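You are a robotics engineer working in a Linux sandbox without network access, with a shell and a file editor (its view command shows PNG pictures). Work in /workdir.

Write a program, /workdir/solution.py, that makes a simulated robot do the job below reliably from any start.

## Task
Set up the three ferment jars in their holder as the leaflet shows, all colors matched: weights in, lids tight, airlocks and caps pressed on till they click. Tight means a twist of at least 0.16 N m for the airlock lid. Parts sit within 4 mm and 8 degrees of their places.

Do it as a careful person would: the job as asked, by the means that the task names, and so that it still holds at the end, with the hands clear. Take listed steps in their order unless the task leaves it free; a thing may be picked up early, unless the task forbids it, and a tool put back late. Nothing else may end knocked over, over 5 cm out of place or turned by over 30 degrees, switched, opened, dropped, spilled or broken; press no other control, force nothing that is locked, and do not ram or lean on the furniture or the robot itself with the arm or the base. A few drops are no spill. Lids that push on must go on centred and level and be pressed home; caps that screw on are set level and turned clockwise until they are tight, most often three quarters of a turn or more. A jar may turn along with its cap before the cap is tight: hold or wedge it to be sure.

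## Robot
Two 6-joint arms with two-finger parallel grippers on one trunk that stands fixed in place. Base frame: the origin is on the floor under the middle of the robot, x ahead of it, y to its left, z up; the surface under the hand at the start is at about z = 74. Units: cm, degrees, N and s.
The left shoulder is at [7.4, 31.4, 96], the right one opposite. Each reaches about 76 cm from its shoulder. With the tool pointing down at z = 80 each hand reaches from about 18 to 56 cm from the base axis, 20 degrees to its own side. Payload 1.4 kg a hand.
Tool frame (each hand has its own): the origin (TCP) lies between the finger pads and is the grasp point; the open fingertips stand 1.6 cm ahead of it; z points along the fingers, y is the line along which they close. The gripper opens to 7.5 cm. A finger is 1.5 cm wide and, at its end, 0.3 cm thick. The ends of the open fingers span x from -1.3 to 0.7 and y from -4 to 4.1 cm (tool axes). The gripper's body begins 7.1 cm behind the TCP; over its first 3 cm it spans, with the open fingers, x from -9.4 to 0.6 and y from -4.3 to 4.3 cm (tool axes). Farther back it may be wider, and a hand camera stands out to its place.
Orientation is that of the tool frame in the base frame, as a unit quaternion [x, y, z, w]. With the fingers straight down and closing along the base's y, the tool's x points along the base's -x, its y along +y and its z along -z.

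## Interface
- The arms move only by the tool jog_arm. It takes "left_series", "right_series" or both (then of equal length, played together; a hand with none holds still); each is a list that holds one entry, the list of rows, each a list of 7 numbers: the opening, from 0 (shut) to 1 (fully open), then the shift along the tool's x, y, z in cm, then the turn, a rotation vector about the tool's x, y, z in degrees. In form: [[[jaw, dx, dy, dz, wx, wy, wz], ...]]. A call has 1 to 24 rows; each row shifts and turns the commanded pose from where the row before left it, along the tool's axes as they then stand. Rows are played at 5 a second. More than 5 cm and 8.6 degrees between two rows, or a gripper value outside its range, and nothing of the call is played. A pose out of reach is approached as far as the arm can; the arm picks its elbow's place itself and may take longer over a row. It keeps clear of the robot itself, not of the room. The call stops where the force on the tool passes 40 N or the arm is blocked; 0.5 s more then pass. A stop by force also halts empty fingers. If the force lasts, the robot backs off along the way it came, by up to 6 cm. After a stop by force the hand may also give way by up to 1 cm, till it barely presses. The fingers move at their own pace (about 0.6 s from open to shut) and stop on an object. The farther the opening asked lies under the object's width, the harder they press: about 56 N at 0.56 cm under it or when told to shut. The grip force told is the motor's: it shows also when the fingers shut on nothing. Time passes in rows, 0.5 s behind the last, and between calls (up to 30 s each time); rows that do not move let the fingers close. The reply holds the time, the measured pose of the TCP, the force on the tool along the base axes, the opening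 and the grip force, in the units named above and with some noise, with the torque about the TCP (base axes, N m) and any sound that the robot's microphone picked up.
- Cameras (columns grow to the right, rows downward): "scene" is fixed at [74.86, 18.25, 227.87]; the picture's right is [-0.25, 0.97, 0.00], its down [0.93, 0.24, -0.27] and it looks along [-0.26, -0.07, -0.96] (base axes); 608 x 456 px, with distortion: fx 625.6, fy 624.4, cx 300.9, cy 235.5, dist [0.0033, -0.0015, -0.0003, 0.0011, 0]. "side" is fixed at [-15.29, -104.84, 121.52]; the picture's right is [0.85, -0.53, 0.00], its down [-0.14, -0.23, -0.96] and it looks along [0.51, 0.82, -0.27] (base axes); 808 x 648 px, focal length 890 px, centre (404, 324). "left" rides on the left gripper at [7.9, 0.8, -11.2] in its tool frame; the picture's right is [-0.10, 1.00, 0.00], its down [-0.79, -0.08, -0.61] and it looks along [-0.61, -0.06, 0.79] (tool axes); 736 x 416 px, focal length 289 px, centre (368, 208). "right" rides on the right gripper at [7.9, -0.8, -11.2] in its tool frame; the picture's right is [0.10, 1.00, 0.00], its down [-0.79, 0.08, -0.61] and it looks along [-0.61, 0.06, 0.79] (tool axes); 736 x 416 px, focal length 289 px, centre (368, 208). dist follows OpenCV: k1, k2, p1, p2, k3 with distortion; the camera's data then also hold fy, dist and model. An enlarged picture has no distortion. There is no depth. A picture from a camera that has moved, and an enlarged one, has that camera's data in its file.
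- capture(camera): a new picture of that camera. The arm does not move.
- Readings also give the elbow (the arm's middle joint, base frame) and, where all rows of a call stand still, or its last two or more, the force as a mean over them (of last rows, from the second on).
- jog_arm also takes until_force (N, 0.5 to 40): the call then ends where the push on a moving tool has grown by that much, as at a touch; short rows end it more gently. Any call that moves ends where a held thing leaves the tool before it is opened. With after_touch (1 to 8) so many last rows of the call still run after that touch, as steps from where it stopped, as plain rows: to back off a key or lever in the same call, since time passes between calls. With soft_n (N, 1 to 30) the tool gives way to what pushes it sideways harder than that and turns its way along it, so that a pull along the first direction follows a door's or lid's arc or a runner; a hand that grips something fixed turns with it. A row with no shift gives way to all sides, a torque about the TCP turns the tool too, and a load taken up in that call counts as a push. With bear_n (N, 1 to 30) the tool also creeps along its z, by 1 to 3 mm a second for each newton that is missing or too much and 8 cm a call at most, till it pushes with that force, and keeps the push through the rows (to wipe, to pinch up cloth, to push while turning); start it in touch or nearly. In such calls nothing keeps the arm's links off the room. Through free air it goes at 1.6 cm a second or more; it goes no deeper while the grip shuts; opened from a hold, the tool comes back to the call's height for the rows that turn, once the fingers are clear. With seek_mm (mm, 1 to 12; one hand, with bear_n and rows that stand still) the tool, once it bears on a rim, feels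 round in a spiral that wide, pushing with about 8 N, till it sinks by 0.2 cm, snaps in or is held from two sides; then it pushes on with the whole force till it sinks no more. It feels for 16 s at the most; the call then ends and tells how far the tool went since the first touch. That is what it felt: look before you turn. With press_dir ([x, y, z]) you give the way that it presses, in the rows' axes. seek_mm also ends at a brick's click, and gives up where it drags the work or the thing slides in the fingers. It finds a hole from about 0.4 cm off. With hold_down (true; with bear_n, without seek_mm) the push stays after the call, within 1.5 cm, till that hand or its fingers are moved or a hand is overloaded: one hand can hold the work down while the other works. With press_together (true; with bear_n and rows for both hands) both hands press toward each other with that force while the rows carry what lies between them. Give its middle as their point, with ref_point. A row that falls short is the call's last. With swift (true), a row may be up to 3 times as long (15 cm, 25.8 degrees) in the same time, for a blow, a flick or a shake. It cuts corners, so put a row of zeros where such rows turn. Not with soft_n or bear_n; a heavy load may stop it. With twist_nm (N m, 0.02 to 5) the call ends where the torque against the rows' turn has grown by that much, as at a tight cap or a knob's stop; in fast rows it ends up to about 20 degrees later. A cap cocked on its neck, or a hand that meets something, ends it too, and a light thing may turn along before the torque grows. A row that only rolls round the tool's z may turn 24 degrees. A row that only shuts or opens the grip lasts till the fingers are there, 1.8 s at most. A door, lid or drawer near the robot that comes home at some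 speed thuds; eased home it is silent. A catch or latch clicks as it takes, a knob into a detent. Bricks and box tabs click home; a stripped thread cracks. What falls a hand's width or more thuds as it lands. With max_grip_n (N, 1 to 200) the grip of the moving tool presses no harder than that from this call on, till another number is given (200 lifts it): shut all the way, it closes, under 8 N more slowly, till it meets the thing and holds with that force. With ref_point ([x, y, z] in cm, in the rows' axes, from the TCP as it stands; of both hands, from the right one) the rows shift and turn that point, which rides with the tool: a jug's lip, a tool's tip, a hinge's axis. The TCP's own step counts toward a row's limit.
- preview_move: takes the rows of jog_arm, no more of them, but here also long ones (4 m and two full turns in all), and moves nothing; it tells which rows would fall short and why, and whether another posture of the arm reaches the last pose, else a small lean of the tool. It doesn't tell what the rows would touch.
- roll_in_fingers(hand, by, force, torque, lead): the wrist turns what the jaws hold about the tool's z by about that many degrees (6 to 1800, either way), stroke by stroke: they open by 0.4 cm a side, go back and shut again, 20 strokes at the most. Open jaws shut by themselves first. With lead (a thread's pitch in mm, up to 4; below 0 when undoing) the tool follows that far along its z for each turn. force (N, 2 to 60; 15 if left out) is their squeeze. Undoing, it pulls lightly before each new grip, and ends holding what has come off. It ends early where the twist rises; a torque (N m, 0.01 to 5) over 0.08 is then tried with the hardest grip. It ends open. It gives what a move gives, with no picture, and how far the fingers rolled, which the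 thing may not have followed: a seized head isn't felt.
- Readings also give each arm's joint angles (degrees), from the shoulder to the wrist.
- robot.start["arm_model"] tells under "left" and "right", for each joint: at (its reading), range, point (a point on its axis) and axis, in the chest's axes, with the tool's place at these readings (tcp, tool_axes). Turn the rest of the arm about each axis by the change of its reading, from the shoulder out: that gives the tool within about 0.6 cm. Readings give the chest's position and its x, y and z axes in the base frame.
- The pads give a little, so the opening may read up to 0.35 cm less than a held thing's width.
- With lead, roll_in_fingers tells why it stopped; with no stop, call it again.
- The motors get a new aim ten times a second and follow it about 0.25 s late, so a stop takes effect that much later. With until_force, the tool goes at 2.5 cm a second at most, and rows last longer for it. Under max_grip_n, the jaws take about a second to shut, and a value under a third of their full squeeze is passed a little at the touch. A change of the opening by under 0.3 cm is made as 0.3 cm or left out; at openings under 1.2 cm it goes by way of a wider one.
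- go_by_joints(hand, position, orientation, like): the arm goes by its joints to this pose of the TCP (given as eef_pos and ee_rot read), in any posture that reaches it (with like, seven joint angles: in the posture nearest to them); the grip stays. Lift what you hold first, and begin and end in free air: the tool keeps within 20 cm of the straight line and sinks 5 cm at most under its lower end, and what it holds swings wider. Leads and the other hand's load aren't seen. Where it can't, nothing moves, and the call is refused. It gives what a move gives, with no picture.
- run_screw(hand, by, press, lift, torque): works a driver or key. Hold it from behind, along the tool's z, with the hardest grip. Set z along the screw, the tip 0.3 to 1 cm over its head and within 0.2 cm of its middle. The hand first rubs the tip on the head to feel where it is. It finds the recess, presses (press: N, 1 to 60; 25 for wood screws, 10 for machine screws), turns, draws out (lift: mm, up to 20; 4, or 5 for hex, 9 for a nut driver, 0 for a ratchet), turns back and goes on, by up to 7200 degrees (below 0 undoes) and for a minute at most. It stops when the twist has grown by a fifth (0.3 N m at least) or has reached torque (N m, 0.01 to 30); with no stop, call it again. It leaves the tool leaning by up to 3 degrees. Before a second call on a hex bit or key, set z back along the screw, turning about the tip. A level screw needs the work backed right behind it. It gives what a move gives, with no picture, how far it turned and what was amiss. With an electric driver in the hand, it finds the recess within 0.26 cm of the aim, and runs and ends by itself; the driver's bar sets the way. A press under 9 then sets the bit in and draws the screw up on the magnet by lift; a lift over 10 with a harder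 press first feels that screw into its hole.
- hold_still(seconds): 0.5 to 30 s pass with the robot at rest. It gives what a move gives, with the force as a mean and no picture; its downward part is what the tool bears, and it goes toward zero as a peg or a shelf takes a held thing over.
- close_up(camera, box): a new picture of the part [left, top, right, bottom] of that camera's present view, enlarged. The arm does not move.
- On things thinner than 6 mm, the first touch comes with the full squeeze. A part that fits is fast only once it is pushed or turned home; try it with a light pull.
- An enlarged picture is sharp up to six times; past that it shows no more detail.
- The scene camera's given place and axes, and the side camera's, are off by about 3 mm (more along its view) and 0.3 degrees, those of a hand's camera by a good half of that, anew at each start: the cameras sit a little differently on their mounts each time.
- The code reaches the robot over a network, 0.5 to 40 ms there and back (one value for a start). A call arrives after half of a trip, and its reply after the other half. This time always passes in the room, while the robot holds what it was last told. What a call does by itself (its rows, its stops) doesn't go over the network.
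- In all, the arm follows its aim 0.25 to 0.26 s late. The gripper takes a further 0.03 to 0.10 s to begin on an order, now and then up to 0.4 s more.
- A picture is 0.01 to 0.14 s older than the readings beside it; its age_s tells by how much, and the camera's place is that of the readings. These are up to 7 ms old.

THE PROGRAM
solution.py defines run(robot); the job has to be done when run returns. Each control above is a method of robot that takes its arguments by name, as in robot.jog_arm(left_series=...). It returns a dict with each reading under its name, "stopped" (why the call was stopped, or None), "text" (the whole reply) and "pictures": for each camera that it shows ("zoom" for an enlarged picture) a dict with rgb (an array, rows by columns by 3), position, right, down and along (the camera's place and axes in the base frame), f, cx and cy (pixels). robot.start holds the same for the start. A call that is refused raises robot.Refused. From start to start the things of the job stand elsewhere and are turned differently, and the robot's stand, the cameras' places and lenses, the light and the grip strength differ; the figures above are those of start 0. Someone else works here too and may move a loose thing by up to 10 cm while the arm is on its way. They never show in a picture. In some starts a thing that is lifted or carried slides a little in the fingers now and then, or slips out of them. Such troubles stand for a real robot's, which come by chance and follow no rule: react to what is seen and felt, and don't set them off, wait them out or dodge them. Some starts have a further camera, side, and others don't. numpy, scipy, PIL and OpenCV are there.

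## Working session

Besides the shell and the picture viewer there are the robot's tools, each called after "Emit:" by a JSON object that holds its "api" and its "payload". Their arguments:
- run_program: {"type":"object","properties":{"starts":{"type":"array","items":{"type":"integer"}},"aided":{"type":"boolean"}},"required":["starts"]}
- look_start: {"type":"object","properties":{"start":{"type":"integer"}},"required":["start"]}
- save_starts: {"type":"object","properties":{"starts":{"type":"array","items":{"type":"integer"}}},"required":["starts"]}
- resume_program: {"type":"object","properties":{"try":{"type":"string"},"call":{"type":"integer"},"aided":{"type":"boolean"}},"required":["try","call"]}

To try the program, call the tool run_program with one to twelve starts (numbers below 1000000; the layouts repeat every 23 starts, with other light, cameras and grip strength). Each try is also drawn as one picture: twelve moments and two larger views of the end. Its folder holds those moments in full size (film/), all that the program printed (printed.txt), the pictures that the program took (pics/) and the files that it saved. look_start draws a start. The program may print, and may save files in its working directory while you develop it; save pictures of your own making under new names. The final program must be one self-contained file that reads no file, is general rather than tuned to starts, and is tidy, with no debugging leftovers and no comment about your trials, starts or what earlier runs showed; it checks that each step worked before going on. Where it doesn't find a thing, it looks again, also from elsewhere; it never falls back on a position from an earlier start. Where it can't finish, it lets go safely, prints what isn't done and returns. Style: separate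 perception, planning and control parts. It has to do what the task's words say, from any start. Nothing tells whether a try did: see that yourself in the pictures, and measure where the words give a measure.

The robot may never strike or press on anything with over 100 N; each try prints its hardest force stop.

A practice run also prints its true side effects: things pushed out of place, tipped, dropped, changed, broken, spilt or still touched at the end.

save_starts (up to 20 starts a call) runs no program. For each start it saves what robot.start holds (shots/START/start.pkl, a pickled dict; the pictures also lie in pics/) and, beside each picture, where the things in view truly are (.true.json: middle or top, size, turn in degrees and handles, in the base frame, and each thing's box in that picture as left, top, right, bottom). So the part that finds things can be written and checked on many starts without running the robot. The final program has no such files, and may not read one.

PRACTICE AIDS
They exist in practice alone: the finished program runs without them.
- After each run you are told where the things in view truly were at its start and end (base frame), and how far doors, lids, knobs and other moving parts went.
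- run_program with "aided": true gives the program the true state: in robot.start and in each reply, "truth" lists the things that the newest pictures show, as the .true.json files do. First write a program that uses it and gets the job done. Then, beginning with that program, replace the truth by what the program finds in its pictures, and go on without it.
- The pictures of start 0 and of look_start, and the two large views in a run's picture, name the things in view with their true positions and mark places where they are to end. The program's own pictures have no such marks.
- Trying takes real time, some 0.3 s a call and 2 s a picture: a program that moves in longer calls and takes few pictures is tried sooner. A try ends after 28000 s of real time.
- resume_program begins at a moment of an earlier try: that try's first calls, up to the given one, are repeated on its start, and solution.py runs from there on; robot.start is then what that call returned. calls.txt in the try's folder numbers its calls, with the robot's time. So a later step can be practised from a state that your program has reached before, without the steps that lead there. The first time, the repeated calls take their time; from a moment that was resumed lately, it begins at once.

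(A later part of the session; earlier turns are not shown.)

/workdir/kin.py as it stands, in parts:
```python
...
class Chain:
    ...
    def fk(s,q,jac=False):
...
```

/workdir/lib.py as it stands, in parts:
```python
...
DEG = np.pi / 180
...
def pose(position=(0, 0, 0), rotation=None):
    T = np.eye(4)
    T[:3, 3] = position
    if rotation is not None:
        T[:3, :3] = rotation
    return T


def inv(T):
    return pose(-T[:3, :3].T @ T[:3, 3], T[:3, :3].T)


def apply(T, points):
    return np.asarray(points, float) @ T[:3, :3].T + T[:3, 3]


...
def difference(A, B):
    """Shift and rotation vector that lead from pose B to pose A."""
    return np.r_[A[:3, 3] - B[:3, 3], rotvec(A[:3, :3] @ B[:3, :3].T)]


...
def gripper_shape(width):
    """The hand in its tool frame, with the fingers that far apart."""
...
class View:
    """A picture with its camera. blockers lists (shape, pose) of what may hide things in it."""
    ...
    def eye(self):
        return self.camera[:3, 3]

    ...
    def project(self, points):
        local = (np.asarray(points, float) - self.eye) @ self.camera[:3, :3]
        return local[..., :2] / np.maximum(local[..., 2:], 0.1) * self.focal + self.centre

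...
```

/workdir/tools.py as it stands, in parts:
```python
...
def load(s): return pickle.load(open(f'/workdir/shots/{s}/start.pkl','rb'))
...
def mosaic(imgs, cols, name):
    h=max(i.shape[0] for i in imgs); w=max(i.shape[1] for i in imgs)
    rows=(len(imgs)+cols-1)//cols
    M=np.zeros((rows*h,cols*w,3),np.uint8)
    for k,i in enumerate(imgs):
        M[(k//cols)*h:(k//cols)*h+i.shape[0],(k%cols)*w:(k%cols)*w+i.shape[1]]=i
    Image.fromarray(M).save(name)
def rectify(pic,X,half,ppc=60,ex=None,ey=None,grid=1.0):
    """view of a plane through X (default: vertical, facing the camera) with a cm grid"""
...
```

Emit:
{"api": "run_program", "payload": {"starts": [3]}}

```text
start 3: the program ran to its end; ended at 131 s after 149 calls; force stops 0; side effects: none; picture: runs/008_start3/film.png
truly, at the start (base frame, cm): jar holder middle [41.0, 5.4, 74.9], turned 21.0 degrees; cabbage ferment jar middle [52.0, 33.1, 80.2], turned 154.0 degrees; pickling weight middle [43.2, 46.3, 76.2], turned -150.0 degrees; beet ferment jar middle [61.2, 29.1, 79.8], turned -5.0 degrees; pickling weight middle [61.2, 21.5, 75.4], turned -14.0 degrees; carrot ferment jar middle [51.7, 45.6, 80.2], turned -69.0 degrees; pickling weight middle [44.4, 36.9, 76.2], turned 92.0 degrees; airlock lid middle [49.0, -35.5, 76.1], turned 90.0 degrees; airlock middle [57.0, -17.5, 78.7], turned 90.0 degrees; airlock cap middle [40.1, -25.8, 75.5], turned 28.0 degrees; airlock lid middle [49.0, -17.5, 76.1], turned 90.0 degrees; airlock middle [57.0, -26.5, 78.7], turned 90.0 degrees; airlock cap middle [41.0, -35.5, 75.5], turned 90.0 degrees; airlock lid middle [49.0, -26.5, 76.1], turned 90.0 degrees; airlock middle [57.0, -35.5, 78.7], turned 90.0 degrees; airlock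 cap middle [42.0, -12.6, 75.2], turned 103.0 degrees
truly, at the end (base frame, cm): jar holder middle [41.0, 5.4, 74.9], turned 21.0 degrees; cabbage ferment jar middle [52.0, 33.1, 80.2], turned 154.0 degrees; pickling weight middle [43.2, 46.3, 76.2], turned -150.0 degrees; beet ferment jar middle [61.2, 29.1, 79.8], turned -5.0 degrees; pickling weight middle [61.2, 21.5, 75.4], turned -14.0 degrees; carrot ferment jar middle [51.7, 45.6, 80.2], turned -69.0 degrees; pickling weight middle [44.4, 36.9, 76.2], turned 92.0 degrees; airlock lid middle [49.0, -35.5, 76.1], turned 90.0 degrees; airlock middle [57.0, -17.5, 78.7], turned 90.0 degrees; airlock cap middle [40.1, -25.8, 75.5], turned 28.0 degrees; airlock lid middle [49.0, -17.5, 76.1], turned 90.0 degrees; airlock middle [57.0, -26.5, 78.7], turned 90.0 degrees; airlock cap middle [41.0, -35.5, 75.5], turned 90.0 degrees; airlock lid middle [49.0, -26.5, 76.1], turned 90.0 degrees; airlock middle [57.0, -35.5, 78.7], turned 90.0 degrees; airlock cap middle [42.0, -12.6, 75.2], turned 103.0 degrees
0.006164960191870403
0 [30.27 17.86 77.27] [ 0.27 -0.14  0.27] [-0.53 -0.28 -0.02] [0.6 0.1 1.7] [-0.04  0.01 -0.05]
0.5 [30.28 17.82 76.84] [ 0.28 -0.18  0.34] [-0.53 -0.28 -0.02] [-0.1  0.7  0.8] [-0.03  0.03 -0.01]
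1 [30.23 17.84 76.29] [ 0.23 -0.16  0.29] [-0.53 -0.28 -0.02] [-0.6 -0.4  1.4] [ 0.    0.04 -0.01]
1.5 [30.26 17.83 75.8 ] [ 0.26 -0.17  0.3 ] [-0.53 -0.28 -0.02] [-0.1  0.4  1.5] [ 0.    0.04 -0.02]
2 [30.26 17.82 75.57] [ 0.26 -0.18  0.57] [-0.53 -0.28 -0.02] [-1.   0.   5.6] [-0.02  0.06 -0.03]
2.5 [30.27 17.84 75.55] [ 0.27 -0.16  1.05] [-0.44 -0.41 -0.01] [-1.5  1.2 12.2] [ 0.01  0.08 -0.01]
3 [30.29 17.87 75.53] [ 0.29 -0.13  1.53] [-0.45 -0.41  0.1 ] [-4.4  1.8 20.4] [0.03 0.05 0.05]
3.5 [30.28 17.85 75.51] [ 0.28 -0.15  2.01] [-0.44 -0.41 -0.01] [-5.5  4.5 26.6] [0.   0.04 0.02]
4 [30.17 17.92 75.29] [ 0.17 -0.08  2.29] [-0.28 -0.09  0.11] [-7.3  3.8 31.7] [0.01 0.02 0.02]
2 [30.3  17.82 75.54] [ 0.3  -0.18  0.54] [-0.42 -0.3  -0.01] [-1.2 -0.1  8.1] [-0.01  0.04  0.  ]
0 [29.63 18.15 76.68] [-0.37  0.15 -0.32] [ 0.14  0.77 -0.08] [ 0.7 -0.1 -1.7] [-0.02 -0.02 -0.02]
0.008418245043348973
0 [60.26  1.8  78.02] [ 0.26 -0.2   1.02] [-0.35 -0.59  0.18] [ 0.4 -0.8  0.8] [0.04 0.02 0.08]
0.5 [60.25  1.83 77.4 ] [ 0.25 -0.17  0.9 ] [-0.32 -0.48  0.17] [ 0.4 -0.5  0.2] [0.03 0.04 0.03]
1 [60.31  1.82 77.05] [ 0.31 -0.18  1.05] [-0.32 -0.48  0.17] [-0.8  0.3  0.8] [0.02 0.01 0.04]
1.5 [60.21  1.82 76.35] [ 0.21 -0.18  0.85] [-0.26 -0.24  0.18] [-0.8  0.4  0.9] [0.05 0.06 0.02]
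2 [60.24  1.81 75.83] [ 0.24 -0.19  0.83] [-0.29 -0.38  0.16] [-0.9  0.   0.9] [0.02 0.03 0.04]
2.5 [60.34  1.76 75.55] [ 0.34 -0.24  1.05] [-0.35 -0.59  0.18] [-0.6  0.3  1. ] [0.   0.04 0.02]
3 [60.38  1.72 75.51] [ 0.38 -0.28  1.51] [-0.49 -0.7   0.12] [-2.2  1.   4.4] [0.07 0.08 0.02]
3.5 [60.4   1.74 75.48] [ 0.4  -0.26  1.98] [-0.49 -0.7   0.12] [-6.5  1.5  5.7] [0.   0.04 0.03]
4 [60.5   1.65 75.43] [ 0.5  -0.35  2.43] [-0.62 -1.04  0.23] [-5.6  2.2  6.7] [0.06 0.06 0.05]
2 [60.49  1.65 75.54] [ 0.49 -0.35  0.54] [-0.58 -1.05  0.12] [ 3.1 -1.2  0.1] [0.05 0.   0.02]
0 [59.9   2.08 76.07] [-0.1   0.08 -0.93] [0.34 0.62 0.2 ] [ 2.1 -1.4 -1.7] [ 0.01 -0.05  0.  ]
```

```bash
cd /workdir; cat > exp_fr.py <<'EOF'
from tools import *
from lib import *
from kin import Chain
np.set_printoptions(precision=2,suppress=True,linewidth=170)
L=pickle.load(open('runs/008_start3/log.pkl','rb')); C=Chain(load(3)['arm_model']['left'])
def qest(l):
    q=np.radians(l['q']); p,R,J,_=C.fk(q,True); d=difference(pose(l['p'],l['R']),pose(p,R))
    W=np.r_[[1/.012]*3,[1/(.05*DEG)]*3]
    A=np.vstack([J*W[:,None],np.eye(6)/(.035*DEG)]); return q+np.linalg.lstsq(A,np.r_[d*W,np.zeros(6)],rcond=None)[0],J,d
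for l in L: l['qq'],l['J'],l['d']=qest(l); l['e']=(l['u']-l['qq'])/DEG
for n in('near','far'):
    S=[l for l in L if l['tag']==n]
    print(n,S[0]['q'],'fk resid',S[0]['d'][:3])
    for l in S[::2]: print(((l['u']-S[0]['u'])/DEG)[1].round(1),l['e'])
    for l in L:
        if l['tag']==n+'dither': print('dith',l['e'],l['p']-l['cp'])
    for l in L:
        if l['tag']==n+'press':
            F=np.r_[l['mf'],l['t']*100]; print('press',l['e'],-(l['J'].T@F)/100,np.array(l['mf']))
EOF
python3 exp_fr.py
```

```text
near [ 21.5  14.1 120.   30.3  90.3   1.2] fk resid [-0.    0.01 -0.02]
0.0 [ 0.33  0.83  0.24 -0.49  0.2   0.53]
0.2 [ 0.12  0.69 -0.04 -0.01  0.1   0.12]
0.4 [0.23 0.75 0.06 0.54 0.36 0.42]
0.6 [0.15 0.65 0.08 0.52 0.43 0.43]
0.8 [0.01 0.63 0.19 0.43 0.06 0.11]
0.6 [-0.12  0.15 -0.07 -0.2  -0.4  -0.27]
0.4 [-0.08 -0.04 -0.26 -0.28 -0.33 -0.32]
0.2 [-0.28 -0.26 -0.13 -0.59 -0.52 -0.38]
0.0 [-0.33 -0.44 -0.35 -0.3  -0.51 -0.25]
-0.2 [-0.15 -0.54 -0.29 -0.28 -0.43 -0.15]
-0.4 [-0.36 -0.56 -0.11 -0.37 -0.64 -0.17]
-0.6 [-0.13 -0.68 -0.23 -0.39 -0.29 -0.26]
-0.8 [-0.28 -0.65 -0.19 -0.09 -0.43 -0.37]
-0.6 [-0.1  -0.36  0.1  -0.01 -0.02  0.13]
-0.4 [-0.07 -0.14  0.23  0.21  0.14  0.14]
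-0.2 [-0.    0.1   0.23  0.32  0.03  0.24]
0.0 [-0.08  0.27  0.3   0.1  -0.02  0.14]
dith [-0.25 -0.06 -0.03 -0.11 -0.14 -0.2 ] [-0.12 -0.08 -0.05]
dith [-0.2   0.03 -0.04  0.08 -0.15 -0.07] [-0.02 -0.08  0.01]
dith [-0.17 -0.19 -0.23  0.08 -0.11 -0.15] [-0.17 -0.   -0.19]
dith [-0.04  0.19  0.09 -0.09  0.15  0.04] [ 0.03 -0.09  0.15]
dith [-0.06  0.22  0.15 -0.16 -0.21 -0.04] [ 0.08 -0.01  0.16]
dith [-0.04  0.09  0.07  0.05 -0.11 -0.03] [ 0.08 -0.03  0.07]
press [ 0.18  0.4   0.36 -0.27  0.33  0.07] [-0.02  0.25  0.08 -0.04  0.03  0.04] [-0.23  0.25  1.21]
press [ 0.15  0.5   0.44 -0.42  0.34  0.06] [ 0.02  0.35  0.21 -0.01  0.03  0.  ] [-0.05  0.13  1.52]
press [ 0.11  0.5   0.28 -0.27  0.32  0.05] [ 0.05  0.28  0.13 -0.04 -0.02  0.02] [-0.04  0.27  1.38]
press [ 0.11  0.44  0.41 -0.39  0.32  0.05] [0.01 0.26 0.2  0.02 0.01 0.02] [0.15 0.03 1.1 ]
press [ 0.1   1.05  0.48 -1.04  0.32  0.05] [-0.03  1.59  0.91  0.03  0.05  0.02] [-0.28  0.12  6.74]
press [ 0.12  2.21  0.61 -2.28  0.28  0.06] [ 0.05  2.6   0.84 -0.41 -0.01  0.03] [-2.14  1.33 12.65]
press [ 0.21  3.31  0.77 -3.57  0.29  0.05] [-0.02  4.01  1.02 -0.79  0.02 -0.04] [-4.4   1.91 20.08]
press [ 0.13  4.43  0.88 -4.8   0.27  0.07] [-0.05  5.24  1.   -1.23  0.05 -0.  ] [-6.63  3.02 26.88]
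press [ 0.16  5.18  0.98 -6.05  0.26  0.04] [-0.12  6.21  1.19 -1.44  0.07 -0.01] [-7.77  3.3  31.87]
press [ 0.12  1.01  0.58 -1.12  0.29  0.06] [-0.09  1.81  0.98  0.    0.08 -0.02] [-0.63 -0.04  7.75]
press [ 0.1  -0.54 -0.33  0.12  0.28  0.08] [ 0.05 -0.31 -0.13  0.05 -0.03  0.03] [ 0.31  0.14 -1.53]
far [27.3 52.4 62.1 22.8 89.7 -0.3] fk resid [ 0.02  0.04 -0.01]
0.0 [ 0.05  1.2  -0.84  0.33 -0.17 -0.19]
0.2 [ 0.12  0.79 -0.17  0.24  0.34  0.27]
0.4 [0.19 0.77 0.06 0.11 0.27 0.31]
0.6 [ 0.19  0.74 -0.12  0.49  0.35  0.28]
0.8 [0.32 0.83 0.14 0.23 0.56 0.3 ]
0.6 [ 0.22  0.58 -0.23  0.2   0.03 -0.12]
0.4 [ 0.04  0.35 -0.18 -0.21 -0.37 -0.33]
0.2 [ 0.    0.14 -0.26 -0.05 -0.06 -0.31]
0.0 [-0.17 -0.06  0.16 -0.3  -0.55 -0.43]
-0.2 [-0.2  -0.2  -0.1  -0.3  -0.57 -0.4 ]
-0.4 [-0.15 -0.41 -0.13  0.02 -0.25 -0.44]
-0.6 [-0.14 -0.61 -0.18 -0.09 -0.27 -0.48]
-0.8 [-0.13 -0.87 -0.1  -0.4  -0.33 -0.4 ]
-0.6 [-0.07 -0.6   0.04  0.01  0.07  0.07]
-0.4 [ 0.05 -0.37  0.06  0.18  0.23  0.36]
-0.2 [ 0.15 -0.18  0.24  0.23  0.53  0.49]
0.0 [ 0.22 -0.02  0.25  0.22  0.57  0.58]
dith [ 0.03 -0.22 -0.05 -0.23  0.04 -0.15] [-0.12  0.09 -0.32]
dith [ 0.16  0.27  0.26 -0.11  0.1   0.07] [0.17 0.07 0.42]
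dith [ 0.16 -0.49 -0.27  0.28  0.16 -0.01] [-0.03  0.16 -0.62]
dith [ 0.01  0.21  0.33 -0.29  0.08  0.21] [ 0.06 -0.02  0.39]
dith [ 0.03  0.19  0.15 -0.2  -0.12 -0.06] [0.06 0.04 0.25]
dith [ 0.18  0.03  0.27 -0.5   0.16  0.03] [-0.    0.17  0.1 ]
press [-0.07  0.74  0.67 -0.75 -0.13 -0.2 ] [-0.08  0.54  0.38  0.14 -0.03 -0.05] [ 0.16 -0.37  0.88]
press [-0.06  0.61  0.76 -0.87 -0.14 -0.19] [-0.01  0.69  0.47  0.17 -0.01 -0.02] [ 0.27 -0.22  1.15]
press [-0.03  0.74  0.77 -0.89 -0.12 -0.19] [-0.14  0.77  0.3   0.03  0.01 -0.03] [-0.83  0.1   1.58]
press [-0.08  0.55  0.81 -1.01 -0.13 -0.28] [-0.37  0.32  0.04 -0.09  0.08 -0.03] [-0.84 -0.28  0.87]
press [-0.08  0.49  0.9  -1.01 -0.14 -0.27] [-0.12  0.41 -0.07 -0.18  0.01 -0.04] [-1.46  0.46  1.27]
press [-0.08  0.75  0.77 -0.84 -0.15 -0.26] [-0.04  0.45  0.1  -0.06  0.02 -0.03] [-0.76  0.29  1.1 ]
press [-0.09  1.27  0.74 -1.15 -0.12 -0.27] [-0.27  1.24  0.26 -0.16  0.05 -0.02] [-2.18  0.61  3.03]
press [-0.07  1.9   0.67 -1.72 -0.12 -0.26] [-0.52  1.84 -0.11 -0.59  0.14 -0.08] [-5.77  1.99  5.25]
press [-0.1   2.42  0.56 -1.78 -0.15 -0.29] [-0.12  2.43  0.27 -0.45 -0.01 -0.03] [-5.32  2.46  6.25]
press [-0.1  -0.07  0.82  0.46 -0.15 -0.25] [-0.12  1.07  1.26  0.73 -0.01  0.01] [ 2.72 -1.67  0.75]
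press [-0.   -1.22  0.55 -0.05 -0.14 -0.17] [-0.06 -0.14  0.77  0.7  -0.01  0.02] [ 3.65 -2.   -1.71]
```

```bash
cd /workdir; cat > exp_g.py <<'EOF'
from tools import *
from lib import *
np.set_printoptions(precision=3,suppress=True,linewidth=170)
# mean picture of the hand in the camera, and nominal mount
for side in ('right','left'):
    M=[]
    for s in range(23):
        d=load(s); v=View(d['pictures'][side]); tool=pose(d[side+'_eef_pos'],Rotation.from_quat(d[side+'_ee_rot']).as_matrix()); M.append(inv(tool)@v.camera)
    print(side,np.mean(M,0)[:3])
L=pickle.load(open('runs/007_start0/log.pkl','rb')); G=[l for l in L if l['t']=='grip']
ims=[]
for g in (G[0],G[2]):
    v=View(g['hand']); tool=pose(g['p'],g['R']); k=2
    im=cv2.resize((255*(v.rgb/255.)**.5).astype('u1'),None,fx=k,fy=k,interpolation=cv2.INTER_CUBIC)
    for h in gripper_shape(g['w']).hulls[:5]:
        px=(v.project(apply(tool,h.points))+.5)*k-.5
        cv2.polylines(im,[cv2.convexHull(px.astype('f4')).astype(int)],True,(0,255,255),1)
    ims.append(im[280:,220:1220] if g is G[0] else im[280:,480:980])
Image.fromarray(np.hstack(ims)).save('tmp/a.png')
ims=[]
for s in (1,3,16,17):
    p=load(s)['pictures']['scene']; ims.append(rectify(p,[45,10,74.8],(55,40),6.5,ex=np.array([0,-1.,0]),ey=np.array([-1.,0,0]),grid=5))
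mosaic(ims,2,'tmp/b.png')
EOF
python3 exp_g.py
```

```text
right [[  0.098  -0.787  -0.609   7.888]
 [  0.995   0.078   0.06   -0.772]
 [  0.     -0.612   0.791 -11.251]]
left [[ -0.097  -0.787  -0.609   7.867]
 [  0.995  -0.077  -0.059   0.769]
 [ -0.     -0.612   0.791 -11.321]]
```

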